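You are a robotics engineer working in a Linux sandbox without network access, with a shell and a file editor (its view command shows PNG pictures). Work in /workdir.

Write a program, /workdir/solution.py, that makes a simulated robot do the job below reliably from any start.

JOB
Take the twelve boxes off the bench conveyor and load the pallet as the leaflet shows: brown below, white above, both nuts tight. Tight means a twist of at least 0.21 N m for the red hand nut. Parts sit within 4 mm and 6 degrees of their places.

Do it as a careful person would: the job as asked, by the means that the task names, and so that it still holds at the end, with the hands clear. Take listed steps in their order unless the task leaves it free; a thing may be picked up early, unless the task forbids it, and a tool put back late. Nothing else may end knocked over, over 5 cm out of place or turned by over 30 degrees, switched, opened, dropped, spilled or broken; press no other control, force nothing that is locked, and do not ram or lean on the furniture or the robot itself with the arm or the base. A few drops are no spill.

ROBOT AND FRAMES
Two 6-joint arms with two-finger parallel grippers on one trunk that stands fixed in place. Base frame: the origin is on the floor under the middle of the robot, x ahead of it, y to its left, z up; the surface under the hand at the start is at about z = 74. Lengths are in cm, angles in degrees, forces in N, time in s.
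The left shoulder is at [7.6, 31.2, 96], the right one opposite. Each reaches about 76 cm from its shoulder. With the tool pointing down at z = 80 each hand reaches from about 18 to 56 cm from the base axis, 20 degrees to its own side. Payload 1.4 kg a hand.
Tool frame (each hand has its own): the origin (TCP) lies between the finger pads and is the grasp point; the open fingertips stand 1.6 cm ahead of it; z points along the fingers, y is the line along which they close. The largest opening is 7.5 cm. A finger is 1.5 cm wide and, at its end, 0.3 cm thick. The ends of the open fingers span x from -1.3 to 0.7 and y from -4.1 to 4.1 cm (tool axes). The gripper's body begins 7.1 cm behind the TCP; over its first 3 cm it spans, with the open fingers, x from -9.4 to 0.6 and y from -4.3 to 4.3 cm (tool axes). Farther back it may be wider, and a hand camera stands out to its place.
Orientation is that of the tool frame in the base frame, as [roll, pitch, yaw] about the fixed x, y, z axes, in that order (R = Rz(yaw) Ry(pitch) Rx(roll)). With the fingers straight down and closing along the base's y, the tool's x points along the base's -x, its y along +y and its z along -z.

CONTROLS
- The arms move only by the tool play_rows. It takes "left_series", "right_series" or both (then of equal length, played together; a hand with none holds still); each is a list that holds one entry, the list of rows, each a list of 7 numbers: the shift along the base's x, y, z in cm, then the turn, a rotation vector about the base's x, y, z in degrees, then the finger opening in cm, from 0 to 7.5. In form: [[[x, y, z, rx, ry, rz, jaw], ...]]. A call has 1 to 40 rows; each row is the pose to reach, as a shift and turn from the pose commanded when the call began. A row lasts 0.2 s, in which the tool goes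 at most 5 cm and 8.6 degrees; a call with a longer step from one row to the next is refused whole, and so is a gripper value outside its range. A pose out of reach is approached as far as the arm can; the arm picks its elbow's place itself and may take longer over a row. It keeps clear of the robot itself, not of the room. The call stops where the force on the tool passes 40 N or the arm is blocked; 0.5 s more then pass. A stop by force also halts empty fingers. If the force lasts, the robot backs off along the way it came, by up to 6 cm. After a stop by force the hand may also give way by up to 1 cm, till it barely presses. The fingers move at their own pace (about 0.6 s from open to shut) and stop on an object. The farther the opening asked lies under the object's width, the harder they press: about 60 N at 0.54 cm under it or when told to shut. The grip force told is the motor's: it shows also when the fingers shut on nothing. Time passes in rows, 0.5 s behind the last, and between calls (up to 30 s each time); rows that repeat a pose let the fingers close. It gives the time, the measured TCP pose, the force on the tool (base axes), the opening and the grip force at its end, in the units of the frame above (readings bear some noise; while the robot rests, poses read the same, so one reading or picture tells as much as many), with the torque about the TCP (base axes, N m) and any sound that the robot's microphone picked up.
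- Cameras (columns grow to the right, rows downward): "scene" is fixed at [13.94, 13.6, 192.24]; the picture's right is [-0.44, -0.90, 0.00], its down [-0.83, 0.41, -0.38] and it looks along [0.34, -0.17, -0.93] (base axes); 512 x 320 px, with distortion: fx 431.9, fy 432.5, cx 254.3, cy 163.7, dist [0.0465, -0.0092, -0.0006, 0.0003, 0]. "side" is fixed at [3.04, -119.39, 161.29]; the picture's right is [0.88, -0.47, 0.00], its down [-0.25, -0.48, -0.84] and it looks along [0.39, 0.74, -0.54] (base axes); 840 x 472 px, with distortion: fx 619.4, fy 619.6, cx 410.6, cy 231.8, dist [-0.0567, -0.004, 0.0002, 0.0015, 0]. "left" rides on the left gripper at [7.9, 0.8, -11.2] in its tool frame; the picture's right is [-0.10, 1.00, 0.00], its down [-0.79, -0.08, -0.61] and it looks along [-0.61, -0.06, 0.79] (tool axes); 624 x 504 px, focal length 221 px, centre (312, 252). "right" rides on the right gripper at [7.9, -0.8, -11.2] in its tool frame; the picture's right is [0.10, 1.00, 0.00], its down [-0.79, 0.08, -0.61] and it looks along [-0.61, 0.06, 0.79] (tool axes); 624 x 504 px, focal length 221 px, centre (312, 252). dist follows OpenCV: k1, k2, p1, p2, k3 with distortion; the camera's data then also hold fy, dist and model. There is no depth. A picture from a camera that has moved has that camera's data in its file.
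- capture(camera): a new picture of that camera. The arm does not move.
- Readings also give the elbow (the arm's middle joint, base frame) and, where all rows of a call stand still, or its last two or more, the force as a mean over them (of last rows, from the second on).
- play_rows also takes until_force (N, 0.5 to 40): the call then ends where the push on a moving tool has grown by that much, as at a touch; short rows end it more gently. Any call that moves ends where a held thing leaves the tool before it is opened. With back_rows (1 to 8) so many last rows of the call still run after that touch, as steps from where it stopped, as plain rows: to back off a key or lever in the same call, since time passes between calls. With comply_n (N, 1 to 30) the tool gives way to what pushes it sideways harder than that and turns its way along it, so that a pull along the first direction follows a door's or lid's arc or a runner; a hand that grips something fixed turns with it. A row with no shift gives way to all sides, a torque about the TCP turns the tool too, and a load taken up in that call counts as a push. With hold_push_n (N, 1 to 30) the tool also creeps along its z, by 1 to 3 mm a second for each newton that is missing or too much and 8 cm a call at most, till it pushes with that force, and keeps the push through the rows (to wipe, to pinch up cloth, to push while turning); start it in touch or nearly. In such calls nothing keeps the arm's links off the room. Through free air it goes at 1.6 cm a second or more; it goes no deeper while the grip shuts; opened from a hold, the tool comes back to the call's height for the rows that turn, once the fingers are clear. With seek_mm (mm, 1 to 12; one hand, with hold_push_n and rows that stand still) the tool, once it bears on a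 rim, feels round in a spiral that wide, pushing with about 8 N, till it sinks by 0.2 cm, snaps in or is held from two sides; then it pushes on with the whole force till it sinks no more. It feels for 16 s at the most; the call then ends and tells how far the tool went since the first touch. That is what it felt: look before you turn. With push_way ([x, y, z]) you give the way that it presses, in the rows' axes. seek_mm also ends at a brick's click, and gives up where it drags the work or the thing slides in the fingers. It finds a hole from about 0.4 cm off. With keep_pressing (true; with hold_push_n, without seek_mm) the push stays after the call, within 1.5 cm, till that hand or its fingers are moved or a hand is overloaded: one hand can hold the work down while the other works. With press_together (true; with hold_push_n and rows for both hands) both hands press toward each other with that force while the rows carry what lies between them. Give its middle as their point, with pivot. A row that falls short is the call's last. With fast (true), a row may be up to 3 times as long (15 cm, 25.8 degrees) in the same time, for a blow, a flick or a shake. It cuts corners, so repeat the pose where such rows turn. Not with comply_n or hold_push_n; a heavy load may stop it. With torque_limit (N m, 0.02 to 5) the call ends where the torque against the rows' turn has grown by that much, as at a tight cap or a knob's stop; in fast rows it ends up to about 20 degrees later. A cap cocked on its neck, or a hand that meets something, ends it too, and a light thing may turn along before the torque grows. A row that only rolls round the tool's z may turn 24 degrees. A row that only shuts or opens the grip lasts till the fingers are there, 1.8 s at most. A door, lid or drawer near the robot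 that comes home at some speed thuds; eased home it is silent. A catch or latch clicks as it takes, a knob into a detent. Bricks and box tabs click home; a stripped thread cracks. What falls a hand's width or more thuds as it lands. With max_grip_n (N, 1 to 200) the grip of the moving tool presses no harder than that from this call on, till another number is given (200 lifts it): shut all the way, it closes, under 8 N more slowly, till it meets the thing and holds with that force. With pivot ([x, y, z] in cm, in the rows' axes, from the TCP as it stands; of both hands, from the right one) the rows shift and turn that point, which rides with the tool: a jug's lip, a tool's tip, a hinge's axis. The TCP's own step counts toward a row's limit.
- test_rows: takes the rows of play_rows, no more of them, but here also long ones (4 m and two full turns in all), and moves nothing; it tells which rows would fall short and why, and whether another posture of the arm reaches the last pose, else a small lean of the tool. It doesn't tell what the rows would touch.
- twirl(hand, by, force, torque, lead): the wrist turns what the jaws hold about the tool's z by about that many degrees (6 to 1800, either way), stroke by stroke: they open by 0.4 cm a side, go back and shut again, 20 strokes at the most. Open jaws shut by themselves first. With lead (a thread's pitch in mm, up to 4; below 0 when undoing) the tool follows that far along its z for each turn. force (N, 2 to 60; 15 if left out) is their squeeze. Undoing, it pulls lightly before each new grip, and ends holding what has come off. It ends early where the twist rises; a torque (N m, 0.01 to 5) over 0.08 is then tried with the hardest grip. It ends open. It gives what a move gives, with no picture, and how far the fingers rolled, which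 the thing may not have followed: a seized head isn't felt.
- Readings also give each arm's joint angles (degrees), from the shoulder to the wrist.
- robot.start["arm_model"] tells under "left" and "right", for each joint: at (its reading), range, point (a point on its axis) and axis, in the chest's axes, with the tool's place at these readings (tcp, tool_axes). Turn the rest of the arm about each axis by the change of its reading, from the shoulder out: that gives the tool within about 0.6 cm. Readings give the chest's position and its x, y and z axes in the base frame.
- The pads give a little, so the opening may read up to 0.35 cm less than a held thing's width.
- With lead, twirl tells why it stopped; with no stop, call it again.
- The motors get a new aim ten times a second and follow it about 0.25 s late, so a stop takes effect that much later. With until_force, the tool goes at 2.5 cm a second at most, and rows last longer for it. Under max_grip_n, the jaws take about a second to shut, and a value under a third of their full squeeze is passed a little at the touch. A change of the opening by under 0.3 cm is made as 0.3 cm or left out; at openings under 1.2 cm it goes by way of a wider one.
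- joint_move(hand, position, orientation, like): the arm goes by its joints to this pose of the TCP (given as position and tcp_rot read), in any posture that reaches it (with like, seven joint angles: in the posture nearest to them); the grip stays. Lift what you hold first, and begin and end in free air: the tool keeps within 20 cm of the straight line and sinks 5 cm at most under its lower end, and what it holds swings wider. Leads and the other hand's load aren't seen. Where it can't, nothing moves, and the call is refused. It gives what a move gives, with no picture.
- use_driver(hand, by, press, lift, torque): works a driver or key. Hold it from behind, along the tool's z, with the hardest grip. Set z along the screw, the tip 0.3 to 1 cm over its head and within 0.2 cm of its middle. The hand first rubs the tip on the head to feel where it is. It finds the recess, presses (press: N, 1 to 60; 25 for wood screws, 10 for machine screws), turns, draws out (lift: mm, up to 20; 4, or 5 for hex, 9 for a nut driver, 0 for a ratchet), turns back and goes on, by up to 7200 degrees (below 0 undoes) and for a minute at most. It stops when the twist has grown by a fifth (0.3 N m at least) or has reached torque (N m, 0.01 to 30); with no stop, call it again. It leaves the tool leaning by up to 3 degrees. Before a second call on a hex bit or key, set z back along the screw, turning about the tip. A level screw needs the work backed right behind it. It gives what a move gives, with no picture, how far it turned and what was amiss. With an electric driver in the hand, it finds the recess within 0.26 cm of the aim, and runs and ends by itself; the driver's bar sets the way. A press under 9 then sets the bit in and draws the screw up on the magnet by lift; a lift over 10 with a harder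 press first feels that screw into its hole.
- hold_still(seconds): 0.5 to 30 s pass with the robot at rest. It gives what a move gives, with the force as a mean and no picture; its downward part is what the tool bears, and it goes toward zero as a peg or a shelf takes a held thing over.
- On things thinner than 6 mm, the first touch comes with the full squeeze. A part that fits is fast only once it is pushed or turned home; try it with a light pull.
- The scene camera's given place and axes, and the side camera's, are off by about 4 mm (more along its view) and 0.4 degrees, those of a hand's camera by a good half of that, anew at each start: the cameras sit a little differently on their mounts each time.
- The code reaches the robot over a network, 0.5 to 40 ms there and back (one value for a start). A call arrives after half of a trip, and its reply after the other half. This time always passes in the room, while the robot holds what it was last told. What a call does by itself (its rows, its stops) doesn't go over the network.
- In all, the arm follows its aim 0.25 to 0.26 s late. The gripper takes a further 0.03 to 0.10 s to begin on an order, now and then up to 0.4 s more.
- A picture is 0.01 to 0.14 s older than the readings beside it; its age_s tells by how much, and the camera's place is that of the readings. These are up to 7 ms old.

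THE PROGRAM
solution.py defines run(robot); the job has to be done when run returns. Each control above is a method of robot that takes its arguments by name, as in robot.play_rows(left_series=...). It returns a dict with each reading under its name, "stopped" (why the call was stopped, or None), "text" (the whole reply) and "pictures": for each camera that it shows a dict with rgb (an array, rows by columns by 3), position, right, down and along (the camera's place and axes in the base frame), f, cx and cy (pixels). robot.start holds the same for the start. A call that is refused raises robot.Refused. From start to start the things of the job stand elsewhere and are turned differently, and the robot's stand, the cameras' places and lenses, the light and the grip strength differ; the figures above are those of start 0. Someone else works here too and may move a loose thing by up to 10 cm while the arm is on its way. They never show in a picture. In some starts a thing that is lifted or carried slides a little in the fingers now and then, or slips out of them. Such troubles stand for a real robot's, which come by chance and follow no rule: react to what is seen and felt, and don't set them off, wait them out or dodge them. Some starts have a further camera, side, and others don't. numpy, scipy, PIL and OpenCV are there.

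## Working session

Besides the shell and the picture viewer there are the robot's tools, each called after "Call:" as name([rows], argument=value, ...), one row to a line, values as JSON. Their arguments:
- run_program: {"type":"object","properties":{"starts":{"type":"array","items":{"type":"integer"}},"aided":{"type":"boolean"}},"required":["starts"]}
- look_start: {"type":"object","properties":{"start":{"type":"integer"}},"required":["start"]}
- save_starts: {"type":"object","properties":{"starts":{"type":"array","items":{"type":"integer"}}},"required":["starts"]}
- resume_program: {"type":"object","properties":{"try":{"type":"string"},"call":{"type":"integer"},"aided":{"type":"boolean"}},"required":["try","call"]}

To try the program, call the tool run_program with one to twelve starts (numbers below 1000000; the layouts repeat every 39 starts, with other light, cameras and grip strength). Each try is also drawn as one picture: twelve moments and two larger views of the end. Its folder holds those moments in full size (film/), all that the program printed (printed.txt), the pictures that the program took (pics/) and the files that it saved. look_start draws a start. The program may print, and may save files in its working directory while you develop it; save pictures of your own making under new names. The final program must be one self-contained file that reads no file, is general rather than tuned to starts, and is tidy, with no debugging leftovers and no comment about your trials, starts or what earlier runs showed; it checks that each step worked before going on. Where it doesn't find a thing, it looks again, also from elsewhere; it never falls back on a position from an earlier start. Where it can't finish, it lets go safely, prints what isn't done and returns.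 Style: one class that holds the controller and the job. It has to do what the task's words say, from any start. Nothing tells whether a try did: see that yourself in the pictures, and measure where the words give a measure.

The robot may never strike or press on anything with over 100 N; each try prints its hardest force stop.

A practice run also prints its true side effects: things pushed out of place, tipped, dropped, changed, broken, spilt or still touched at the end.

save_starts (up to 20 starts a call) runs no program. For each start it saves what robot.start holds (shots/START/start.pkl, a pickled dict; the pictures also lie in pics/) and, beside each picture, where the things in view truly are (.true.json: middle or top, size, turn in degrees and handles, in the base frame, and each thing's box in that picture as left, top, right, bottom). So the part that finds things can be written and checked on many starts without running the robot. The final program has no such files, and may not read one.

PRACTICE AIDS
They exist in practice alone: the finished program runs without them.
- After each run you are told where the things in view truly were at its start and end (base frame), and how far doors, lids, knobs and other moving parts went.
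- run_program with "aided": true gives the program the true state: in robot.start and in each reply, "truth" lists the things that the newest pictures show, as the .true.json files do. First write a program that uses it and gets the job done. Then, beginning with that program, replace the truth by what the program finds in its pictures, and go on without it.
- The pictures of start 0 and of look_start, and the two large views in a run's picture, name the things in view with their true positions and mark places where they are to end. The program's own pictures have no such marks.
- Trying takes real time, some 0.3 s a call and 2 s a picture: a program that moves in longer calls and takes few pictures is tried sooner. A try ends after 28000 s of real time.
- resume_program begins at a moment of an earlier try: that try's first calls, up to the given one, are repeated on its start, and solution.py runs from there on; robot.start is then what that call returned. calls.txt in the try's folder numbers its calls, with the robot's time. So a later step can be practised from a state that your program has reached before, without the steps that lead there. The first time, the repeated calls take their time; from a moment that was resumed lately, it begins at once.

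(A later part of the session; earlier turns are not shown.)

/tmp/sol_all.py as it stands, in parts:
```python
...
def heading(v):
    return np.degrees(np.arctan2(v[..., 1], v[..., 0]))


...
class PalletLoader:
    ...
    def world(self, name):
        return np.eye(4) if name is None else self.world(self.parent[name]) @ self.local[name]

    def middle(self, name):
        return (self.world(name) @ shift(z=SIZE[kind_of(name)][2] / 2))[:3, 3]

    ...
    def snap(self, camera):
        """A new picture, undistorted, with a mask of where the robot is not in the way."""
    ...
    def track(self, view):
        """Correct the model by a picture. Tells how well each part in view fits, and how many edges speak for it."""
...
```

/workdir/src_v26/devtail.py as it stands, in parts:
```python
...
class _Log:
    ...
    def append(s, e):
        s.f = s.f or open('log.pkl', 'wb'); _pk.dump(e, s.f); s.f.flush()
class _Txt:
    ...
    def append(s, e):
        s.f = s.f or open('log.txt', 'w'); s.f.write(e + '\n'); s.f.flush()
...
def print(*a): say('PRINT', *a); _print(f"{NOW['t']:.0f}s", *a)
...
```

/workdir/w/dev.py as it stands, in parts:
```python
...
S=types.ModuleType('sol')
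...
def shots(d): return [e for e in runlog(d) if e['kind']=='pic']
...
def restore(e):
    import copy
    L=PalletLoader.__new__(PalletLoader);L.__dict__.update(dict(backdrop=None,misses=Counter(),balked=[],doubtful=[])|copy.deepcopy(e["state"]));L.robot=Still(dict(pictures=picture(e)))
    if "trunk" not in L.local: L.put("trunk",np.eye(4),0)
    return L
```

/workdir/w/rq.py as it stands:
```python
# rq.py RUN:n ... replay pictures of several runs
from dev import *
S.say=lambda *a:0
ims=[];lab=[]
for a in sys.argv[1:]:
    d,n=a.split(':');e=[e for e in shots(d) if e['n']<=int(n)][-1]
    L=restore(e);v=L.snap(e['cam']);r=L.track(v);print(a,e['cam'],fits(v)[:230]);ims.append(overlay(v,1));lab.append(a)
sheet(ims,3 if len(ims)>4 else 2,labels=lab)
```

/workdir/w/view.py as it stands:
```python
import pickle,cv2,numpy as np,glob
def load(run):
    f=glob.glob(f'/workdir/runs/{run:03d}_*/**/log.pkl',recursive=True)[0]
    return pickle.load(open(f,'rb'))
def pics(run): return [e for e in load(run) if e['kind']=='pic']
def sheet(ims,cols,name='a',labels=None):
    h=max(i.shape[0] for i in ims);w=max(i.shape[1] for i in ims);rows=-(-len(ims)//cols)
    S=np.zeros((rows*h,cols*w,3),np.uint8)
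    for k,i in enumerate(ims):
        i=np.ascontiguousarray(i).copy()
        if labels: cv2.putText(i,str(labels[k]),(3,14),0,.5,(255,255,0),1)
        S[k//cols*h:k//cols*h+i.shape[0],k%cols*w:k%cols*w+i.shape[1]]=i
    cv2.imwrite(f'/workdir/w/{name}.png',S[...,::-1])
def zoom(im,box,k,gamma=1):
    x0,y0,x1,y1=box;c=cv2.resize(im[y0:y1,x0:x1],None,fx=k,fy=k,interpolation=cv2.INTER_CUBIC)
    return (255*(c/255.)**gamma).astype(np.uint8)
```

Call:
run_program(starts=[38,8,18,21,25,27,29,30], aided=true)

```text
start 38: the program ran to its end; ended at 951 s after 443 calls; force stops 0; side effects: none; picture: runs/027_start38/film.png
truly, at the start (base frame, cm): transit pallet middle [58.7, -17.5, 81.8], turned -83.0 degrees; brown coupon box middle [37.3, 17.9, 81.7], turned -90.0 degrees; white coupon box middle [43.2, 18.3, 81.7], turned -86.0 degrees; white coupon box middle [49.7, 18.1, 81.7], turned -98.0 degrees; brown coupon box middle [56.5, 18.4, 81.7], turned -92.0 degrees; white coupon box middle [62.9, 18.1, 81.7], turned -89.0 degrees; brown coupon box middle [68.6, 17.9, 81.7], turned -88.0 degrees; white coupon box middle [37.3, 6.1, 81.7], turned -89.0 degrees; brown coupon box middle [43.6, 5.7, 81.7], turned -91.0 degrees; brown coupon box middle [50.1, 6.0, 81.7], turned -92.0 degrees; white coupon box middle [57.3, 5.6, 81.7], turned -90.0 degrees; brown coupon box middle [62.9, 6.2, 81.7], turned -90.0 degrees; white coupon box middle [69.1, 5.7, 81.7], turned -82.0 degrees; layer plate middle [42.4, -58.0, 75.8], turned 86.0 degrees; corner post middle [39.0, -7.7, 80.2], turned -90.0 degrees; corner post middle [39.0, -12.9, 80.2], turned -90.0 degrees
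truly, at the end (base frame, cm): transit pallet middle [51.9, -18.1, 81.8], turned -92.0 degrees; brown coupon box middle [52.0, -12.0, 78.9], turned -92.0 degrees; white coupon box middle [52.0, -12.1, 84.7], turned -92.0 degrees; white coupon box middle [51.5, -24.2, 84.7], turned -93.0 degrees; brown coupon box middle [51.7, -24.2, 78.9], turned 88.0 degrees; white coupon box middle [57.6, -12.2, 84.7], turned 88.0 degrees; brown coupon box middle [46.1, -24.0, 78.9], turned -92.0 degrees; white coupon box middle [57.1, -24.4, 84.7], turned 88.0 degrees; brown coupon box middle [57.7, -12.2, 78.9], turned -92.0 degrees; brown coupon box middle [57.2, -24.6, 78.9], turned -92.0 degrees; white coupon box middle [46.5, -11.9, 84.7], turned 88.0 degrees; brown coupon box middle [46.6, -11.8, 78.9], turned -93.0 degrees; white coupon box middle [46.0, -24.1, 84.7], turned -92.0 degrees; layer plate middle [51.8, -18.1, 83.4], turned 88.0 degrees; corner post middle [39.0, -7.7, 80.2], turned -90.0 degrees; corner post middle [39.0, -12.9, 80.2], turned -90.0 degrees
147s Trouble: the right arm was stopped: dropped for practice
302s Trouble: white box 6 is not where it was
405s Trouble: the left arm was stopped: dropped for practice
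587s Trouble: white box 3 is not where it was
658s Trouble: the right arm was stopped: dropped for practice
794s Trouble: the left arm was stopped: dropped for practice
884s Trouble: white box 5 is not where it was
wall 1617 cpu 262 MB 212

start 8: the program ran to its end; ended at 1625 s after 517 calls; force stops 0; side effects: none; picture: runs/027_start8/film.png
truly, at the start (base frame, cm): transit pallet middle [49.8, -12.2, 81.8], turned -74.0 degrees; brown coupon box middle [26.9, 28.9, 81.7], turned -90.0 degrees; white coupon box middle [33.7, 28.0, 81.7], turned -89.0 degrees; white coupon box middle [40.1, 28.1, 81.7], turned -89.0 degrees; brown coupon box middle [46.5, 28.2, 81.7], turned -84.0 degrees; white coupon box middle [52.9, 28.1, 81.7], turned -89.0 degrees; brown coupon box middle [59.3, 27.8, 81.7], turned -91.0 degrees; white coupon box middle [27.3, 16.0, 81.7], turned -89.0 degrees; brown coupon box middle [34.2, 15.3, 81.7], turned -86.0 degrees; brown coupon box middle [40.5, 15.7, 81.7], turned -91.0 degrees; white coupon box middle [46.7, 15.3, 81.7], turned -86.0 degrees; brown coupon box middle [54.0, 16.3, 81.7], turned -90.0 degrees; white coupon box middle [60.6, 15.8, 81.7], turned -90.0 degrees; layer plate middle [32.4, -42.7, 75.8], turned -91.0 degrees; corner post middle [29.0, 2.3, 80.2], turned -90.0 degrees; corner post middle [29.0, -2.9, 80.2], turned -90.0 degrees
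truly, at the end (base frame, cm): transit pallet middle [46.2, -12.5, 81.8], turned -76.0 degrees; brown coupon box middle [44.9, -6.6, 78.9], turned -76.0 degrees; white coupon box middle [47.8, -18.4, 84.7], turned -76.0 degrees; white coupon box middle [50.2, -5.2, 84.7], turned -76.0 degrees; brown coupon box middle [47.9, -18.5, 78.9], turned -76.0 degrees; white coupon box middle [53.1, -17.0, 84.7], turned -76.0 degrees; brown coupon box middle [42.2, -20.0, 78.9], turned -76.0 degrees; white coupon box middle [42.2, -19.6, 84.7], turned -76.0 degrees; brown coupon box middle [39.3, -7.9, 78.9], turned 104.0 degrees; brown coupon box middle [53.1, -17.1, 78.9], turned -76.0 degrees; white coupon box middle [39.3, -7.8, 84.7], turned -76.0 degrees; brown coupon box middle [50.1, -5.2, 78.9], turned -76.0 degrees; white coupon box middle [44.8, -6.4, 84.7], turned -76.0 degrees; layer plate middle [46.2, -12.4, 83.4], turned -76.0 degrees; corner post middle [29.0, 2.3, 80.2], turned -90.0 degrees; corner post middle [29.0, -2.9, 80.2], turned -90.0 degrees
122s Trouble: the right arm was stopped: dropped for practice
466s Trouble: the right arm was stopped: dropped for practice
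771s Trouble: the left arm was stopped: dropped for practice
844s Trouble: the left arm was stopped: dropped for practice
1233s Trouble: white box 4 is not where it was
1353s Trouble: white box 4 is not where it was
wall 2836 cpu 847 MB 265

start 18: the program ran to its end; ended at 817 s after 404 calls; force stops 0; side effects: none; picture: runs/027_start18/film.png
truly, at the start (base frame, cm): transit pallet middle [53.2, -18.8, 81.8], turned -90.0 degrees; brown coupon box middle [27.3, 17.7, 81.7], turned -87.0 degrees; white coupon box middle [33.6, 18.7, 81.7], turned -86.0 degrees; white coupon box middle [40.2, 18.8, 81.7], turned -90.0 degrees; brown coupon box middle [47.3, 17.8, 81.7], turned -90.0 degrees; white coupon box middle [52.6, 17.9, 81.7], turned -88.0 degrees; brown coupon box middle [59.3, 17.8, 81.7], turned -91.0 degrees; white coupon box middle [27.4, 5.3, 81.7], turned -89.0 degrees; brown coupon box middle [33.7, 6.2, 81.7], turned -89.0 degrees; brown coupon box middle [39.8, 5.3, 81.7], turned -95.0 degrees; white coupon box middle [46.8, 6.1, 81.7], turned -84.0 degrees; brown coupon box middle [52.9, 6.2, 81.7], turned -90.0 degrees; white coupon box middle [59.3, 6.2, 81.7], turned -91.0 degrees; layer plate middle [31.6, -49.6, 75.8], turned -94.0 degrees; corner post middle [29.0, -7.7, 80.2], turned -90.0 degrees; corner post middle [29.0, -12.9, 80.2], turned -90.0 degrees
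truly, at the end (base frame, cm): transit pallet middle [49.6, -19.1, 81.8], turned -93.0 degrees; brown coupon box middle [44.4, -12.8, 78.9], turned -93.0 degrees; white coupon box middle [50.0, -12.9, 84.7], turned -92.0 degrees; white coupon box middle [55.0, -25.6, 84.7], turned -93.0 degrees; brown coupon box middle [49.5, -25.3, 78.9], turned -93.0 degrees; white coupon box middle [44.2, -12.6, 84.7], turned -93.0 degrees; brown coupon box middle [43.8, -24.9, 78.9], turned 88.0 degrees; white coupon box middle [49.5, -25.3, 84.7], turned -93.0 degrees; brown coupon box middle [54.9, -25.6, 78.9], turned -92.0 degrees; brown coupon box middle [55.4, -13.3, 78.9], turned -93.0 degrees; white coupon box middle [55.5, -13.1, 84.7], turned -93.0 degrees; brown coupon box middle [50.0, -13.0, 78.9], turned -93.0 degrees; white coupon box middle [43.9, -25.0, 84.7], turned 87.0 degrees; layer plate middle [49.7, -19.0, 83.4], turned -93.0 degrees; corner post middle [29.0, -7.7, 80.2], turned -90.0 degrees; corner post middle [29.0, -12.9, 80.2], turned -90.0 degrees
140s Trouble: the right arm was stopped: dropped for practice
238s Trouble: the right arm was stopped: dropped for practice
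451s Trouble: the right arm was stopped: dropped for practice
576s Trouble: the left arm was stopped: dropped for practice
734s Trouble: white box 1 is not where it was
wall 1353 cpu 196 MB 237

start 21: the program ran to its end; ended at 945 s after 328 calls; force stops 0; side effects: none; picture: runs/027_start21/film.png
truly, at the start (base frame, cm): transit pallet middle [52.9, -17.8, 81.8], turned 90.0 degrees; brown coupon box middle [37.3, 17.9, 81.7], turned -90.0 degrees; white coupon box middle [44.4, 18.4, 81.7], turned -94.0 degrees; white coupon box middle [50.1, 18.1, 81.7], turned -89.0 degrees; brown coupon box middle [55.9, 18.4, 81.7], turned -86.0 degrees; white coupon box middle [62.3, 17.7, 81.7], turned -89.0 degrees; brown coupon box middle [69.9, 18.4, 81.7], turned -91.0 degrees; white coupon box middle [37.1, 5.6, 81.7], turned -88.0 degrees; brown coupon box middle [44.3, 6.1, 81.7], turned -89.0 degrees; brown coupon box middle [50.1, 6.2, 81.7], turned -91.0 degrees; white coupon box middle [56.5, 5.9, 81.7], turned -90.0 degrees; brown coupon box middle [62.9, 6.2, 81.7], turned -90.0 degrees; white coupon box middle [69.7, 6.3, 81.7], turned -88.0 degrees; layer plate middle [41.0, -59.3, 75.8], turned 92.0 degrees; corner post middle [39.0, -7.7, 80.2], turned -90.0 degrees; corner post middle [39.0, -12.9, 80.2], turned -90.0 degrees
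truly, at the end (base frame, cm): transit pallet middle [51.3, -18.2, 81.8], turned 87.0 degrees; brown coupon box middle [56.7, -24.7, 78.9], turned -93.0 degrees; white coupon box middle [44.4, 18.4, 81.7], turned -94.0 degrees; white coupon box middle [50.0, 18.2, 81.7], turned -90.0 degrees; brown coupon box middle [51.7, -12.2, 78.9], turned -93.0 degrees; white coupon box middle [58.5, 11.0, 82.0], turned -92.0 degrees; brown coupon box middle [46.1, -11.9, 78.9], turned -94.0 degrees; white coupon box middle [37.1, 5.6, 81.7], turned -88.0 degrees; brown coupon box middle [57.1, -12.5, 78.9], turned -93.0 degrees; brown coupon box middle [67.6, -4.9, 76.0], turned 176.0 degrees; white coupon box middle [47.4, 30.7, 76.7], turned -7.0 degrees; brown coupon box middle [51.0, -24.4, 78.9], turned -93.0 degrees; white coupon box middle [69.7, 6.3, 81.7], turned -88.0 degrees; layer plate middle [41.0, -59.3, 75.8], turned 92.0 degrees; corner post middle [39.0, -7.7, 80.2], turned -90.0 degrees; corner post middle [39.0, -12.9, 80.2], turned -90.0 degrees
113s Trouble: the right arm was stopped: dropped for practice
198s Trouble: the right arm was stopped: dropped for practice
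348s Trouble: the left arm was stopped: stopped in row 5 (left hand): the held thing left the tool; the commanded pose is now the measured one
486s Trouble: the left arm was stopped: stopped in row 12 (left hand): the held thing left the tool; the commanded pose is now the measured one
559s Trouble: something is in the way of the left fingers
584s Trouble: something is in the way of the left fingers
625s Trouble: no arm can bring brown box 1 to its place
672s Trouble: no arm can bring brown box 1 to its place
723s Trouble: no arm can bring brown box 1 to its place
782s Trouble: no arm can bring brown box 1 to its place
848s Trouble: no arm can bring brown box 1 to its place
912s Trouble: no arm can bring brown box 1 to its place
912s Not done: load the brown boxes; lay the plate on; load the white boxes; clear the hands
wall 1620 cpu 352 MB 182

start 25: the program ran to its end; ended at 2367 s after 805 calls; force stops 1, the hardest at 44 N; side effects: none; picture: runs/027_start25/film.png
truly, at the start (base frame, cm): transit pallet middle [52.3, -10.4, 81.8], turned -91.0 degrees; brown coupon box middle [27.3, 27.9, 81.7], turned -90.0 degrees; white coupon box middle [33.7, 28.0, 81.7], turned -89.0 degrees; white coupon box middle [40.1, 28.1, 81.7], turned -89.0 degrees; brown coupon box middle [46.4, 28.1, 81.7], turned -89.0 degrees; white coupon box middle [52.9, 28.1, 81.7], turned -89.0 degrees; brown coupon box middle [58.7, 28.7, 81.7], turned -93.0 degrees; white coupon box middle [27.9, 15.7, 81.7], turned -91.0 degrees; brown coupon box middle [34.4, 15.3, 81.7], turned -87.0 degrees; brown coupon box middle [40.1, 16.2, 81.7], turned -91.0 degrees; white coupon box middle [46.6, 16.3, 81.7], turned -97.0 degrees; brown coupon box middle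 [52.9, 16.2, 81.7], turned -90.0 degrees; white coupon box middle [60.1, 15.5, 81.7], turned -93.0 degrees; layer plate middle [30.9, -42.5, 75.8], turned -91.0 degrees; corner post middle [29.0, 2.3, 80.2], turned -90.0 degrees; corner post middle [29.0, -2.9, 80.2], turned -90.0 degrees
truly, at the end (base frame, cm): transit pallet middle [48.4, -11.4, 81.8], turned -98.0 degrees; brown coupon box middle [47.7, -17.6, 78.9], turned 83.0 degrees; white coupon box middle [43.7, -4.6, 84.7], turned 82.0 degrees; white coupon box middle [42.1, -16.7, 84.7], turned 83.0 degrees; brown coupon box middle [54.7, -5.9, 78.9], turned -98.0 degrees; white coupon box middle [49.4, -5.4, 84.7], turned -98.0 degrees; brown coupon box middle [43.5, -4.6, 78.9], turned -98.0 degrees; white coupon box middle [53.4, -18.2, 84.7], turned -97.0 degrees; brown coupon box middle [41.9, -16.9, 78.9], turned 83.0 degrees; brown coupon box middle [53.3, -18.3, 78.9], turned -97.0 degrees; white coupon box middle [54.7, -6.1, 84.7], turned -97.0 degrees; brown coupon box middle [49.4, -5.3, 78.9], turned -98.0 degrees; white coupon box middle [47.8, -17.4, 84.7], turned -97.0 degrees; layer plate middle [48.5, -11.4, 83.4], turned -97.0 degrees; corner post middle [29.0, 2.3, 80.2], turned -90.0 degrees; corner post middle [29.0, -2.9, 80.2], turned -90.0 degrees
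108s Trouble: brown box 6 is not where it was
153s Trouble: the left arm was stopped: dropped for practice
401s Trouble: the right arm was stopped: dropped for practice
656s Trouble: brown box 4 is not where it was
771s Trouble: something is in the way of the left fingers
1024s Trouble: the left camera does not see what it should
1192s Trouble: the right camera does not see what it should
1291s Trouble: plate does not go in
1294s Trouble: there is no room to put plate down
1296s Trouble: there is no room to put plate down
1378s Trouble: pallet is not where it was
1381s Trouble: there is no room to put plate down
1383s Trouble: there is no room to put plate down
1507s Trouble: white box 3 is not where it was
1583s Trouble: the right arm was stopped: dropped for practice
1658s Trouble: white box 2 is not where it was
1798s Trouble: white box 4 is not where it was
1868s Trouble: the right arm was stopped: dropped for practice
2077s Trouble: something is in the way of the left fingers
2114s Trouble: the left arm was stopped: stopped in row 4 (left hand): the force on the tool passed its limit at 44 N (the readings are from after the stop); the commanded pose is now the measured one
2147s Trouble: white box 5 is not where it was
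wall 3787 cpu 1093 MB 270

start 27: the program ran to its end; ended at 919 s after 289 calls; force stops 0; side effects: none; picture: runs/027_start27/film.png
truly, at the start (base frame, cm): transit pallet middle [44.5, -9.5, 81.8], turned -74.0 degrees; brown coupon box middle [22.1, 28.7, 81.7], turned -90.0 degrees; white coupon box middle [28.7, 28.1, 81.7], turned -91.0 degrees; white coupon box middle [35.3, 28.1, 81.7], turned -101.0 degrees; brown coupon box middle [41.5, 28.2, 81.7], turned -91.0 degrees; white coupon box middle [46.8, 28.7, 81.7], turned -90.0 degrees; brown coupon box middle [53.7, 29.2, 81.9], turned -94.0 degrees; white coupon box middle [22.7, 16.0, 81.7], turned -85.0 degrees; brown coupon box middle [28.7, 16.2, 81.7], turned -89.0 degrees; brown coupon box middle [35.6, 16.1, 81.7], turned -93.0 degrees; white coupon box middle [41.9, 15.6, 81.7], turned -96.0 degrees; brown coupon box middle [48.2, 15.9, 81.7], turned -97.0 degrees; white coupon box middle [55.1, 16.6, 81.7], turned -86.0 degrees; layer plate middle [26.8, -46.3, 75.8], turned -88.0 degrees; corner post middle [24.0, 2.3, 80.2], turned -90.0 degrees; corner post middle [24.0, -2.9, 80.2], turned -90.0 degrees
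truly, at the end (base frame, cm): transit pallet middle [44.5, -9.5, 81.8], turned -74.0 degrees; brown coupon box middle [42.9, -3.5, 78.9], turned -74.0 degrees; white coupon box middle [28.7, 28.1, 81.7], turned -91.0 degrees; white coupon box middle [35.3, 28.1, 81.7], turned -101.0 degrees; brown coupon box middle [40.7, -16.9, 78.9], turned 106.0 degrees; white coupon box middle [46.8, 28.7, 81.7], turned -90.0 degrees; brown coupon box middle [48.3, -2.1, 78.9], turned 106.0 degrees; white coupon box middle [22.7, 16.0, 81.7], turned -85.0 degrees; brown coupon box middle [46.2, -15.3, 78.9], turned 106.0 degrees; brown coupon box middle [54.5, -2.0, 75.8], turned 99.0 degrees; white coupon box middle [41.9, 15.6, 81.7], turned -96.0 degrees; brown coupon box middle [51.6, -13.7, 78.9], turned 107.0 degrees; white coupon box middle [55.1, 16.6, 81.7], turned -86.0 degrees; layer plate middle [26.8, -46.3, 75.8], turned -88.0 degrees; corner post middle [24.0, 2.3, 80.2], turned -90.0 degrees; corner post middle [24.0, -2.9, 80.2], turned -90.0 degrees
54s Trouble: the right camera does not see what it should
89s Trouble: the right arm was stopped: dropped for practice
151s Trouble: the right arm was stopped: dropped for practice
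335s Trouble: no arm can bring brown box 1 to its place
477s Trouble: something is in the way of the right fingers
549s Trouble: the right camera does not see what it should
605s Trouble: no arm can bring brown box 1 to its place
644s Trouble: no arm can bring brown box 1 to its place
698s Trouble: no arm can bring brown box 1 to its place
757s Trouble: no arm can bring brown box 1 to its place
817s Trouble: no arm can bring brown box 1 to its place
884s Trouble: no arm can bring brown box 1 to its place
884s Not done: load the brown boxes; lay the plate on; load the white boxes; clear the hands
wall 1674 cpu 398 MB 206

start 29: the program ran to its end; ended at 1465 s after 481 calls; force stops 0; side effects: none; picture: runs/027_start29/film.png
truly, at the start (base frame, cm): transit pallet middle [51.7, -15.6, 81.8], turned -91.0 degrees; brown coupon box middle [32.3, 22.9, 81.7], turned -90.0 degrees; white coupon box middle [38.2, 23.4, 81.7], turned -88.0 degrees; white coupon box middle [45.1, 23.1, 81.7], turned -89.0 degrees; brown coupon box middle [52.4, 22.8, 81.7], turned -89.0 degrees; white coupon box middle [58.6, 23.5, 81.7], turned -89.0 degrees; brown coupon box middle [64.4, 23.7, 81.7], turned -96.0 degrees; white coupon box middle [32.3, 11.0, 81.7], turned -89.0 degrees; brown coupon box middle [38.4, 11.6, 81.7], turned -93.0 degrees; brown coupon box middle [45.1, 11.2, 81.7], turned -91.0 degrees; white coupon box middle [52.0, 11.0, 81.7], turned -89.0 degrees; brown coupon box middle [58.4, 11.0, 81.7], turned -93.0 degrees; white coupon box middle [64.4, 11.4, 81.7], turned -89.0 degrees; layer plate middle [36.8, -44.3, 75.8], turned -84.0 degrees; corner post middle [34.0, -2.7, 80.2], turned -90.0 degrees; corner post middle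 [34.0, -7.9, 80.2], turned -90.0 degrees
truly, at the end (base frame, cm): transit pallet middle [49.9, -15.9, 81.8], turned -93.0 degrees; brown coupon box middle [49.6, -22.2, 78.9], turned -93.0 degrees; white coupon box middle [55.2, -22.7, 84.7], turned -94.0 degrees; white coupon box middle [50.4, -9.9, 84.7], turned -93.0 degrees; brown coupon box middle [50.3, -9.9, 78.9], turned -93.0 degrees; white coupon box middle [49.7, -22.2, 84.7], turned -94.0 degrees; brown coupon box middle [43.9, -21.9, 78.9], turned -93.0 degrees; white coupon box middle [56.0, -10.4, 84.7], turned -94.0 degrees; brown coupon box middle [55.7, -10.3, 78.9], turned -93.0 degrees; brown coupon box middle [55.1, -22.4, 78.9], turned -93.0 degrees; white coupon box middle [58.5, 1.7, 76.7], turned 0.0 degrees; brown coupon box middle [44.7, -9.6, 78.9], turned -93.0 degrees; white coupon box middle [44.8, -9.7, 84.7], turned -94.0 degrees; layer plate middle [50.0, -16.1, 83.4], turned -93.0 degrees; corner post middle [34.0, -2.7, 80.2], turned -90.0 degrees; corner post middle [34.0, -7.9, 80.2], turned -90.0 degrees
134s Trouble: the right arm was stopped: dropped for practice
257s Trouble: the right arm was stopped: dropped for practice
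314s Trouble: something is in the way of the right fingers
432s Trouble: the left arm was stopped: dropped for practice
666s Trouble: the right arm was stopped: dropped for practice
835s Trouble: no arm can bring white box 2 to its place
871s Trouble: no arm can bring white box 2 to its place
935s Trouble: no arm can bring white box 2 to its place
1000s Trouble: no arm can bring white box 2 to its place
1056s Trouble: no arm can bring white box 2 to its place
1111s Trouble: no arm can bring white box 2 to its place
1169s Trouble: no arm can bring white box 2 to its place
1235s Trouble: no arm can bring white box 2 to its place
1302s Trouble: no arm can bring white box 2 to its place
1368s Trouble: no arm can bring white box 2 to its place
1431s Trouble: no arm can bring white box 2 to its place
1431s Not done: load the white boxes; clear the hands
wall 2422 cpu 628 MB 235

start 30: the program ran to its end; ended at 1347 s after 486 calls; force stops 0; side effects: none; picture: runs/027_start30/film.png
truly, at the start (base frame, cm): transit pallet middle [54.1, -24.1, 81.8], turned -86.0 degrees; brown coupon box middle [32.3, 12.9, 81.7], turned -90.0 degrees; white coupon box middle [38.2, 13.4, 81.7], turned -93.0 degrees; white coupon box middle [45.7, 12.9, 81.7], turned -84.0 degrees; brown coupon box middle [51.9, 13.1, 81.7], turned -94.0 degrees; white coupon box middle [57.9, 13.1, 81.7], turned -89.0 degrees; brown coupon box middle [64.3, 12.8, 81.7], turned -91.0 degrees; white coupon box middle [32.5, 1.2, 81.7], turned -92.0 degrees; brown coupon box middle [39.8, 1.3, 81.7], turned -90.0 degrees; brown coupon box middle [45.1, 1.2, 81.7], turned -91.0 degrees; white coupon box middle [50.9, 1.0, 81.7], turned -94.0 degrees; brown coupon box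 middle [57.2, 0.2, 81.7], turned -90.0 degrees; white coupon box middle [64.8, 1.1, 81.7], turned -80.0 degrees; layer plate middle [37.4, -58.6, 75.8], turned -82.0 degrees; corner post middle [34.0, -12.7, 80.2], turned -90.0 degrees; corner post middle [34.0, -17.9, 80.2], turned -90.0 degrees
truly, at the end (base frame, cm): transit pallet middle [50.0, -24.7, 81.8], turned -90.0 degrees; brown coupon box middle [50.1, -18.6, 78.9], turned 89.0 degrees; white coupon box middle [44.4, -30.8, 84.7], turned 89.0 degrees; white coupon box middle [50.2, -18.8, 84.7], turned -91.0 degrees; brown coupon box middle [50.1, -30.8, 78.9], turned -90.0 degrees; white coupon box middle [50.0, -30.8, 84.7], turned 89.0 degrees; brown coupon box middle [44.4, -18.6, 78.9], turned -91.0 degrees; white coupon box middle [55.6, -30.9, 84.7], turned 89.0 degrees; brown coupon box middle [44.3, -30.7, 78.9], turned -91.0 degrees; brown coupon box middle [55.7, -18.5, 78.9], turned -90.0 degrees; white coupon box middle [55.8, -18.8, 84.7], turned -91.0 degrees; brown coupon box middle [55.5, -31.0, 78.9], turned -91.0 degrees; white coupon box middle [44.5, -18.6, 84.7], turned -92.0 degrees; layer plate middle [50.0, -24.8, 83.4], turned -91.0 degrees; corner post middle [34.1, -12.7, 80.2], turned -90.0 degrees; corner post middle [34.0, -17.9, 80.2], turned -90.0 degrees
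110s Trouble: the right arm was stopped: dropped for practice
262s Trouble: the right arm was stopped: dropped for practice
394s Trouble: brown box 3 is not where it was
489s Trouble: the left arm was stopped: dropped for practice
607s Trouble: brown box 5 has slipped out
796s Trouble: the right arm was stopped: dropped for practice
1070s Trouble: white box 3 is not where it was
1155s Trouble: white box 3 is not where it was
wall 2317 cpu 533 MB 275
```

```bash
cd /workdir/w; cat lg; for s in 21 27 29; do grep SEARCH ../runs/027_start$s/log.txt | tail -2; done; python rq.py 027_start21:322 027_start27:283 027_start29:475 027_start25:470 >/dev/null
```

```text
#!/bin/sh
# lg RUN [n]: tail of log
sed 's/brown box /b/g; s/white box /w/g; s/\.0,/,/g; s/   */ /g; s/\[ /[/g; s/ \]/]/g; s/\([[ -]\)0\./\1./g' /workdir/runs/$1/log.txt | cut -c1-${3:-190} | tail -${2:-8}
887 #320   SEARCH brown box 1 1 [0.72 0.62] [68.09 -5.07 75.79] [-0.07 -0.99 -0.08] moved 0.03
912 #324   SEARCH brown box 1 2 [0.72 0.64 0.56] [68.07 -5.16 75.8 ] [-0.07 -0.99 -0.09] moved 0.1
858 #281   SEARCH brown box 1 1 [0.7  0.67] [54.11 -2.76 75.68] [-0.99 -0.17 -0.  ] moved 0.03
884 #285   SEARCH brown box 1 2 [0.71 0.66 0.65] [54.08 -2.7  75.71] [-0.99 -0.16  0.  ] moved 0.08
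1407 #473   SEARCH white box 2 1 [0.6  0.67] [58.05  1.57 76.31] [-0.   -0.01  1.  ] moved 0.12
1431 #477   SEARCH white box 2 2 [0.6  0.68 0.59] [58.07  1.56 76.3 ] [-0.   -0.01  1.  ] moved 0.1
```

View /workdir/w/a.png

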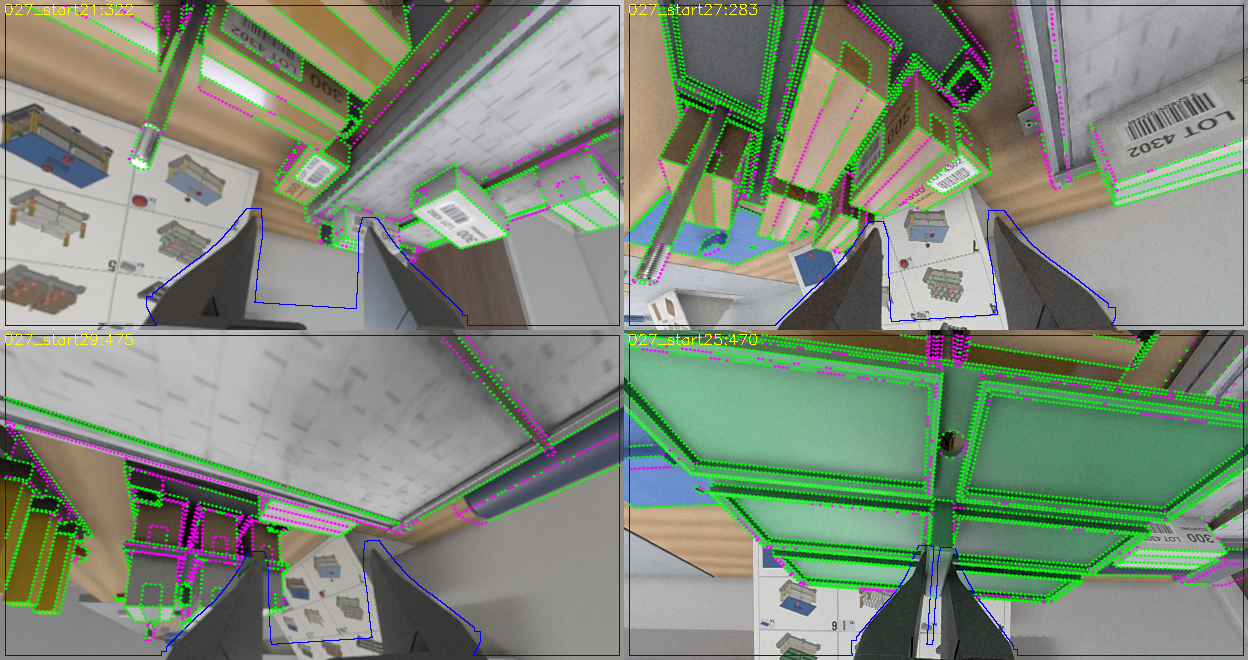

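```bash
cd /workdir/w; ./lg 027_start25 2000 170 | awk '$1>=960 && $1<=1440' | grep -v -E "round|RSS|closed|at grip" | cut -c1-175 | head -90
```

```text
965 #301 look {'b5': [124, .62]} bad ['w5']
971 #306 lifted 3.65 in hand [.09 -.09 -.02 1.45 .06 -.37] trim [-.1 -.13 -1.84 .6 -.04 -.15]
971 #306 place 2.31 [. . . . . .] 5.85
976 #308 look {'b5': [90, .56], 'pallet': [625, .54]} bad ['b1']
976 #308 hover [.11 -.53 2.49 .05 .92 -.21] slid [. -.12 .04 1.41 .49 .13]
978 #309 settled [-.07 .06 1.02 -.04 -.12 .15]
979 #310 down [.03 -.09 .11 -.14 -.07 .03]
982 #314 look {'b5': [125, .67]} bad []
982 #314 sits True [-.12 -.08 -.01 .07 -.2 -.17]
982 #314 MOVE left b2 [42.36 11.3] -> None [34.84 41.88] cost 40.77 grip [-.42 -.78 2.7] [.53 .85 .] pitch .0 open 6.7
1013 #316 look {'b2': [148, .7]} bad ['w5', 'b4']
1018 #320 lifted 5.38 in hand [.04 .01 .05 .09 -1.3 .15] trim [-.16 -.13 -.61 .24 .04 -.1]
1018 #320 place 1.26 [. . . . . .] 6.68
1024 #322 REALIGN 0 .33 True
1024 #322 REALIGN .3 .48 False
1024 #322 REALIGN .6 .29 False
1024 #322 PRINT Trouble: the left camera does not see what it should
1043 #332 STOCK {'b2': np.float64(0.61)}
1047 #334 SEARCH b2 1 [.62 .65] [35.21 40.33 79.94] [-.88 -.48 -.04] moved .55
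1064 #336 SEARCH b2 2 [.6 .65 .6] [35.05 40.23 79.96] [-.88 -.48 -.01] moved .52
1064 #336 MOVE left b2 [37.41 41.53] -> None [41.83 27.09] cost 46.4 grip [-3.98 . 4.32] [.85 . -.53] pitch .0 open 5.8
1093 #338 look {'b2': [149, .72]} bad ['w5']
1099 #343 lifted 3.57 in hand [.02 .01 -.09 -.22 -.16 -.01] trim [.02 -.13 -.23 -.54 .05 .09]
1099 #343 place 1.14 [. . . . . 180.] 5.77
1110 #345 hover [.14 .32 .89 1.41 -.81 -.96] slid [.05 .02 .01 -.37 .28 -.03]
1118 #346 down [.17 -.04 -.4 -.81 .01 .34]
1122 #350 look {'b2': [147, .63]} bad ['w5']
1122 #350 sits True [.1 .06 -.2 -.05 .11 .29]
1122 #350 MOVE left b2 [41.93 27.15] -> None [34.33 14.88] cost 18.27 grip [. . 4.5] [. . -1.] pitch .0 open 5.8
1134 #352 look {'b2': [161, .48]} bad ['w5']
1134 #352 REFIT b2 .48 [. . . . . .]
1141 #357 lifted 3.57 in hand [. . .04 .01 .21 .37] trim [-.19 -.38 -.1 .06 -.02 -.06]
1141 #357 place .46 [. . . . . 180.] 5.77
1149 #359 hover [-.06 -.34 1.71 -.25 -.14 -.21] slid [-.03 -.01 .04 .22 .01 .03]
1151 #360 down [.13 -.16 -.24 -.22 -.05 -.12]
1154 #364 look {'b2': [161, .61]} bad ['w5']
1154 #364 sits True [.08 -.22 -.21 -.99 .14 -.15]
1154 #364 MOVE right b2 [34.41 14.66] -> pallet [-6.17 5.61] cost 5.33 grip [-1.62 . 4.38] [.53 . -.85] pitch .0 open 5.8
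1169 #368 look {'b2': [156, .69]} bad ['w5']
1174 #372 lifted 3.57 in hand [-.03 -.01 -.06 .21 .33 .12] trim [-.07 -.12 -.45 -.17 .32 -.09]
1174 #372 place 2.86 [. . . . . .] 4.87
1180 #374 look {'b2': [113, .66], 'pallet': [993, .59]} bad []
1180 #374 hover [.38 -.1 2.11 .1 -.38 -.29] slid [.04 -.01 -.05 .16 .06 -.05]
1181 #375 settled [-.05 .05 1.04 -.13 .04 -.1]
1182 #376 down [-.04 -.09 -.05 -.01 -.07 -.04]
1185 #380 look {'b2': [148, .68]} bad []
1185 #380 sits True [-.11 .02 -.08 .72 -.21 .13]
1189 #382 look {'b1': [137, .52], 'b2': [208, .73], 'b3': [122, .61], 'b4': [191, .53], 'b5': [111, .71], 'b6': [93, .5]} bad ['w5']
1189 #382 DONE load the brown boxes
1189 #382 MOVE right plate [30.43 -43.52] -> pallet [. .] cost 7.6 grip [. .11 2.91] [. -.14 -.99] pitch .0 open 3.3
1192 #384 REALIGN 0 .37 True
1192 #384 REALIGN .3 .37 False
1192 #384 REALIGN .6 .07 True
1192 #384 PRINT Trouble: the right camera does not see what it should
1202 #389 STOCK {'plate': np.float64(0.0)}
1206 #391 SEARCH plate 1 [.75 .67] [33.73 -51.69 73.12] [. -.02 1.] moved 8.8
1219 #393 SEARCH plate 2 [.75 .66 .6] [33.73 -51.6 73.12] [. -.03 1.] moved 8.72
1219 #393 MOVE right plate [33.73 -51.6] -> pallet [. .] cost 5.36 grip [. .22 3.27] [. -.28 -.96] pitch .0 open 3.3
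1233 #395 look {'plate': [2470, .69]} bad []
1239 #400 lifted 1.16 in hand [.07 -.01 -.01 .11 .15 .01] trim [.02 -.53 -.18 .05 -.05 .03]
1239 #400 place .52 [. . . . . .] 3.36
1243 #402 look {'plate': [2705, .66], 'pallet': [595, .5]} bad []
1243 #402 hover [-.16 -.08 9.41 -.02 .92 -.24] slid [. . -. -.01 .01 -.02]
1245 #403 settled [.02 .02 8.43 -.23 -.13 .02]
1246 #404 down [.2 -. 8.15 .43 -1.14 -.05]
1249 #405 wiggled [.22 -.09 8.18 .79 -1.26 .17]
1250 #407 look {'plate': [2712, .65], 'pallet': [618, .46]} bad []
1250 #407 hover [-.28 -.04 8.43 -.03 .41 -.14] slid [. -. -. .05 .09 -.]
1253 #409 settled [.08 .04 8.59 -.02 -.23 -.1]
1254 #410 down [.28 .14 8.14 .47 -1.05 -.04]
1257 #411 wiggled [.27 .15 8.19 .9 -1.37 .01]
1258 #413 look {'plate': [2710, .65], 'pallet': [501, .44]} bad []
1258 #413 hover [.1 .03 8.66 .13 -.1 .01] slid [. -. -. .03 .05 -.]
1261 #416 settled [.37 -.03 8.73 .17 -.16 -.03]
1263 #417 down [.7 .05 8.1 .55 -1.07 -.1]
1266 #418 wiggled [.64 .06 8.07 .57 -.77 -.09]
1267 #420 look {'plate': [2710, .65], 'pallet': [425, .42]} bad []
1267 #420 hover [.35 .06 9.15 .23 -.36 .13] slid [.01 -. -. .04 .25 -.]
1269 #422 settled [-.36 -.01 8.57 -. .49 -.2]
1271 #423 down [-.31 . 8.09 .55 -.74 -.11]
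1274 #424 wiggled [-.38 .14 8.05 .55 -.63 .]
1275 #426 look {'plate': [2710, .65], 'pallet': [510, .47]} bad []
1275 #426 hover [-.08 -. 8.95 -.22 -.16 .13] slid [. -. . .03 -.05 .]
1277 #427 settled [.45 -.15 8.51 -.23 -.02 -.03]
1278 #428 down [.69 -.02 8.12 .15 -.91 -.05]
1282 #429 wiggled [.61 .16 8.1 .99 -.97 .28]
1282 #431 look {'plate': [2712, .65], 'pallet': [441, .42]} bad []
1282 #431 hover [.23 .01 9.05 .31 -.19 -.18] slid [. -. -. .01 .17 -.]
1285 #433 settled [-.46 -.03 8.62 .2 -.05 -.1]
1286 #434 down [-.46 -.04 8.06 .31 -.83 -.15]
```

```bash
cd /workdir/w; ./lg 027_start25 2000 170 | awk '$1>=1291 && $1<=1480' | grep -v -E "round|RSS|closed|at grip|settled|look|wiggled" | cut -c1-150 | head -40; cat > t60.py <<'E'
# t60.py RUN a b name truthname: pose of a part relative to the pallet, model vs truth
from dev import *
S.say=lambda *a:0
d,a,b,name,tn=sys.argv[1:6]
for e in shots(d):
    if int(a)<=e['n']<=int(b) and e['cam']!='scene':
        L=restore(e);v=L.snap(e['cam']);r=L.track(v);P=L.world('pallet');T=L.world(name)
        tp=[t for t in e['truth'] if 'pallet' in t['name']];tt=[t for t in e['truth'] if tn in t['name']]
        if not tp or not tt: print(e['n'],'no truth');continue
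        m=L.middle(name)[:2]-P[:2,3];t=min(tt,key=lambda t:norm(np.subtract(t['centre'],tp[0]['centre'])[:2]-m))
        print(e['n'],'model',m,round(heading(T[:3,0])-heading(P[:3,0]),1),'true',np.subtract(t['centre'],tp[0]['centre']),round(t['yaw']-tp[0]['yaw'],1),'tilt',t.get('tilt'),'pallet tilt',P[:2,2]*57,tp[0].get('tilt'),'z',round(P[2,3],2))
E
python t60.py 027_start25 400 530 plate plate;  python rq.py 027_start25:402 027_start25:407 027_start25:420 027_start25:431 >/dev/null
```

```text
1291 #436 PRINT Trouble: plate does not go in
1294 #438 PRINT Trouble: there is no room to put plate down
1296 #439 PRINT Trouble: there is no room to put plate down
1312 #448 STOCK {'plate': np.float64(0.77)}
1316 #450 SEARCH plate 1 [.75 .69] [31.4 -39.47 73.36] [-. -.02 1.] moved .03
1328 #452 SEARCH plate 2 [.75 .68 .5] [31.4 -39.46 73.38] [. -.03 1.] moved .03
1328 #452 MOVE right plate [31.4 -39.45] -> pallet [. .] cost 8.12 grip [. -.87 3.] [. -.41 -.91] pitch .0 open 3.3
1347 #459 lifted 1.18 in hand [.03 -.01 -.02 .21 .06 .06] trim [.09 -.25 -.41 -.13 -.13 .12]
1347 #459 place .59 [. . . . . .] 3.38
1351 #461 hover [-.11 .04 9.2 . .57 .04] slid [.01 . -. .03 .05 .02]
1355 #465 down [.12 -.05 7.94 .07 -.3 -.21]
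1359 #468 hover [-.18 .08 8.7 .57 .81 .2] slid [.02 -. -.04 -.01 .73 -.02]
1365 #474 down [.07 .11 8.11 .34 -.79 .03]
1369 #477 hover [-.31 -.15 8.4 -.37 .7 -.19] slid [. . -.01 -. .15 -.01]
1373 #481 down [.31 -.01 8.08 .11 -.57 .1]
1378 #484 PRINT Trouble: pallet is not where it was
1381 #486 PRINT Trouble: there is no room to put plate down
1383 #487 PRINT Trouble: there is no room to put plate down
1400 #496 STOCK {'pallet': np.float64(0.7), 'plate': np.float64(0.77)}
1405 #498 SEARCH pallet 1 [.7 .62] [48.04 -12.38 74.9] [-. -.02 1.] moved .01
1427 #502 SEARCH pallet 2 [.71 .61 .57] [48.02 -12.4 74.93] [-. -.02 1.] moved .05
1449 #506 SEARCH plate 1 [.76 .66] [32.47 -47.49 73.16] [-. -.02 1.] moved .07
1461 #508 SEARCH plate 2 [.76 .65 .61] [32.48 -47.47 73.16] [-. -.02 1.] moved .05
1461 #508 MOVE right plate [32.48 -47.47] -> pallet [. .] cost 5.37 grip [. .22 3.27] [. -.28 -.96] pitch .0 open 3.3
400 model [-14.79 -39.16] 6.6 true [-14.6 -39.   -3. ] 7.0 tilt 1 pallet tilt [-0.1  -1.33] 0 z 73.88
402 model [-0.17 -0.26] -0.3 true [-0.1  0.1 10.9] 0.0 tilt 1 pallet tilt [-0.1  -1.33] 0 z 73.88
407 model [-0.29 -0.22] -0.2 true [-0.3  0.1 10. ] 0.0 tilt 0 pallet tilt [-0.1  -1.33] 0 z 73.88
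413 model [ 0.08 -0.15] 0.0 true [ 0.1  0.2 10.2] 1.0 tilt 0 pallet tilt [-0.1  -1.33] 0 z 73.88
420 model [ 0.33 -0.12] 0.1 true [ 0.3  0.2 10.7] 1.0 tilt 1 pallet tilt [-0.1  -1.33] 0 z 73.88
426 model [-0.1  -0.18] 0.1 true [-0.1  0.1 10.5] 1.0 tilt 0 pallet tilt [-0.1  -1.33] 0 z 73.88
431 model [ 0.22 -0.18] -0.2 true [ 0.2  0.1 10.6] 0.0 tilt 1 pallet tilt [-0.1  -1.33] 0 z 73.88
450 model [-16.63 -27.14] 9.7 true [-16.5 -27.1  -6. ] 10.0 tilt 0 pallet tilt [-0.09 -1.33] 0 z 73.88
452 model [-16.65 -27.1 ] 9.7 true [-16.5 -27.1  -6. ] 10.0 tilt 0 pallet tilt [-0.1  -1.32] 0 z 73.88
454 model [-16.67 -27.14] 9.7 true [-16.5 -27.1  -6. ] 10.0 tilt 0 pallet tilt [-0.09 -1.32] 0 z 73.88
459 model [-17.41 -27.03] 9.5 true [-17.2 -26.9  -2.5] 10.0 tilt 1 pallet tilt [-0.09 -1.32] 0 z 73.88
461 model [-0.12 -0.14] 0.0 true [-0.1  0.2 10.7] 1.0 tilt 0 pallet tilt [-0.09 -1.32] 0 z 73.88
468 model [-0.19 -0.1 ] 0.2 true [-0.1  0.2 10.2] 1.0 tilt 1 pallet tilt [-0.09 -1.32] 0 z 73.88
477 model [-0.33 -0.33] -0.2 true [-0.3  0.   9.9] 0.0 tilt 1 pallet tilt [-0.09 -1.32] 0 z 73.88
484 model [ 0.11 -0.1 ] -0.1 true [ 0.1  0.2 10.5] 0.0 tilt 0 pallet tilt [-0.09 -1.32] 0 z 73.88
498 model [-15.57 -35.11] 14.7 true [-15.4 -35.1  -6. ] 15.0 tilt 0 pallet tilt [-0.09 -1.32] 0 z 73.88
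502 model [-15.52 -35.06] 14.6 true [-15.4 -35.1  -6. ] 15.0 tilt 0 pallet tilt [-0.15 -1.33] 0 z 73.9
506 model [-15.55 -35.18] 14.8 true [-15.4 -35.1  -6. ] 15.0 tilt 0 pallet tilt [-0.27 -1.55] 0 z 73.9
508 model [-15.58 -35.13] 14.8 true [-15.4 -35.1  -6. ] 15.0 tilt 0 pallet tilt [-0.2  -1.57] 0 z 73.88
510 model [-15.6 -35.2] 14.8 true [-15.4 -35.1  -6. ] 15.0 tilt 0 pallet tilt [-0.16 -1.52] 0 z 73.87
515 model [-15.97 -35.08] 14.7 true [-15.8 -34.9  -2.8] 15.0 tilt 1 pallet tilt [-0.13 -1.47] 0 z 73.87
517 model [ 0.04 -0.11] 0.0 true [ 0.1  0.2 10.9] 1.0 tilt 1 pallet tilt [-0.09 -1.45] 0 z 73.86
525 model [-0.1 -0.1] -0.0 true [-0.1  0.1  1.6] 1.0 tilt 0 pallet tilt [-0.05 -1.44] 0 z 73.85
527 model [-0.1  -0.11] 0.0 true [-0.1  0.1  1.6] 1.0 tilt 0 pallet tilt [-0.07 -1.45] 0 z 73.86
529 model [-0.1  -0.11] 0.0 true [-0.1  0.1  1.6] 1.0 tilt 0 pallet tilt [-0.08 -1.45] 0 z 73.86
```

View /workdir/w/a.png

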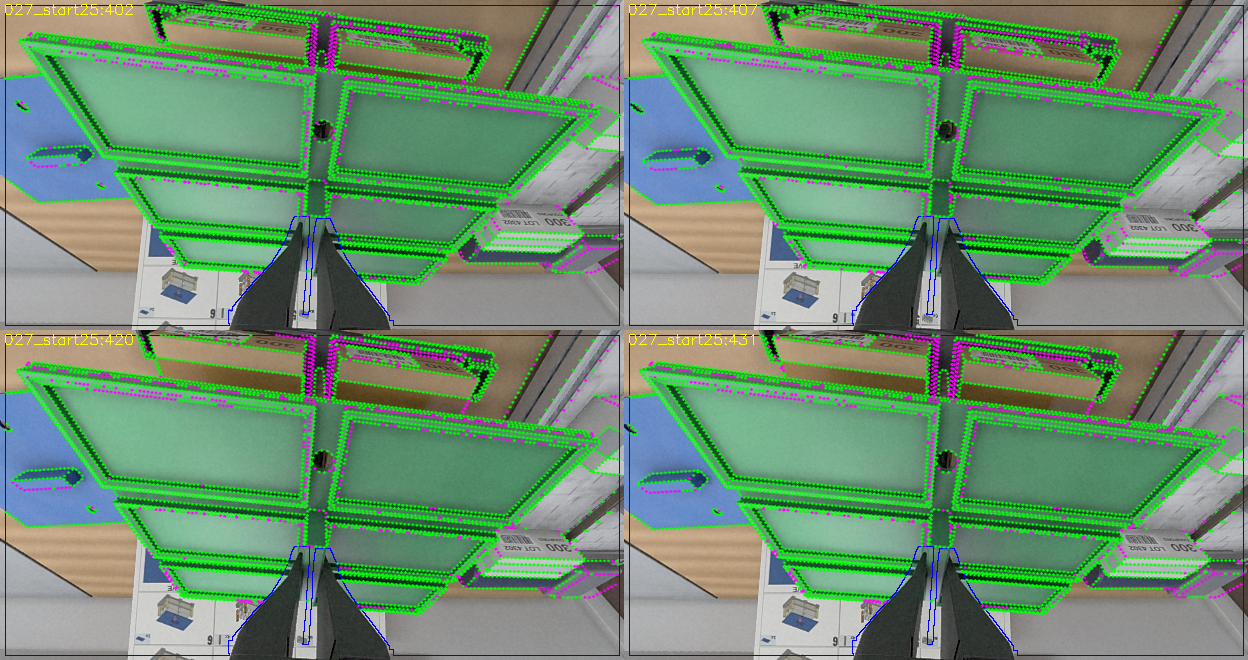

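```bash
cd /workdir/w; cat > t61.py <<'E'
# gauge drift
from dev import *
for d in sys.argv[1:]:
    prev=None;out=[]
    for e in shots(d)[2:]:
        L=restore(e);x=np.r_[[L.world(n)[:2,2]*57.3 for n in ('rack','pallet','trunk')]].ravel()
        if prev is None or np.abs(x-prev).max()>.35: out.append(f"  {e['n']}{e['cam'][0]} {x}");prev=x
    print(d);print('\n'.join(out))
E
python t61.py 027_start25 027_start8 027_start30 026_start17 026_start51
```

```text
027_start25
  8l [ 0.49 -1.98  0.45 -0.34  0.   -0.17]
  10l [ 0.42 -1.99  0.12 -0.72  0.   -0.28]
  69s [ 0.32 -2.03 -0.22 -1.03 -0.27 -0.72]
  238l [ 0.22 -1.88 -0.1  -1.25 -0.17 -1.08]
027_start8
  8l [-0.57 -0.06 -0.63 -0.52 -0.09 -0.29]
027_start30
  8l [-0.67  0.32 -0.06 -0.15  0.77 -0.43]
  60r [-0.71  0.39 -0.21  0.06  0.41 -0.22]
026_start17
  8l [-0.25  0.44 -0.02 -0.04  0.23 -0.07]
  267l [-0.24  0.47  0.04  0.32  0.1   0.22]
026_start51
  8l [-0.32  0.87 -0.5   0.33  0.34  0.02]
  19s [-0.15  0.85 -0.12  0.47  0.39  0.39]
```

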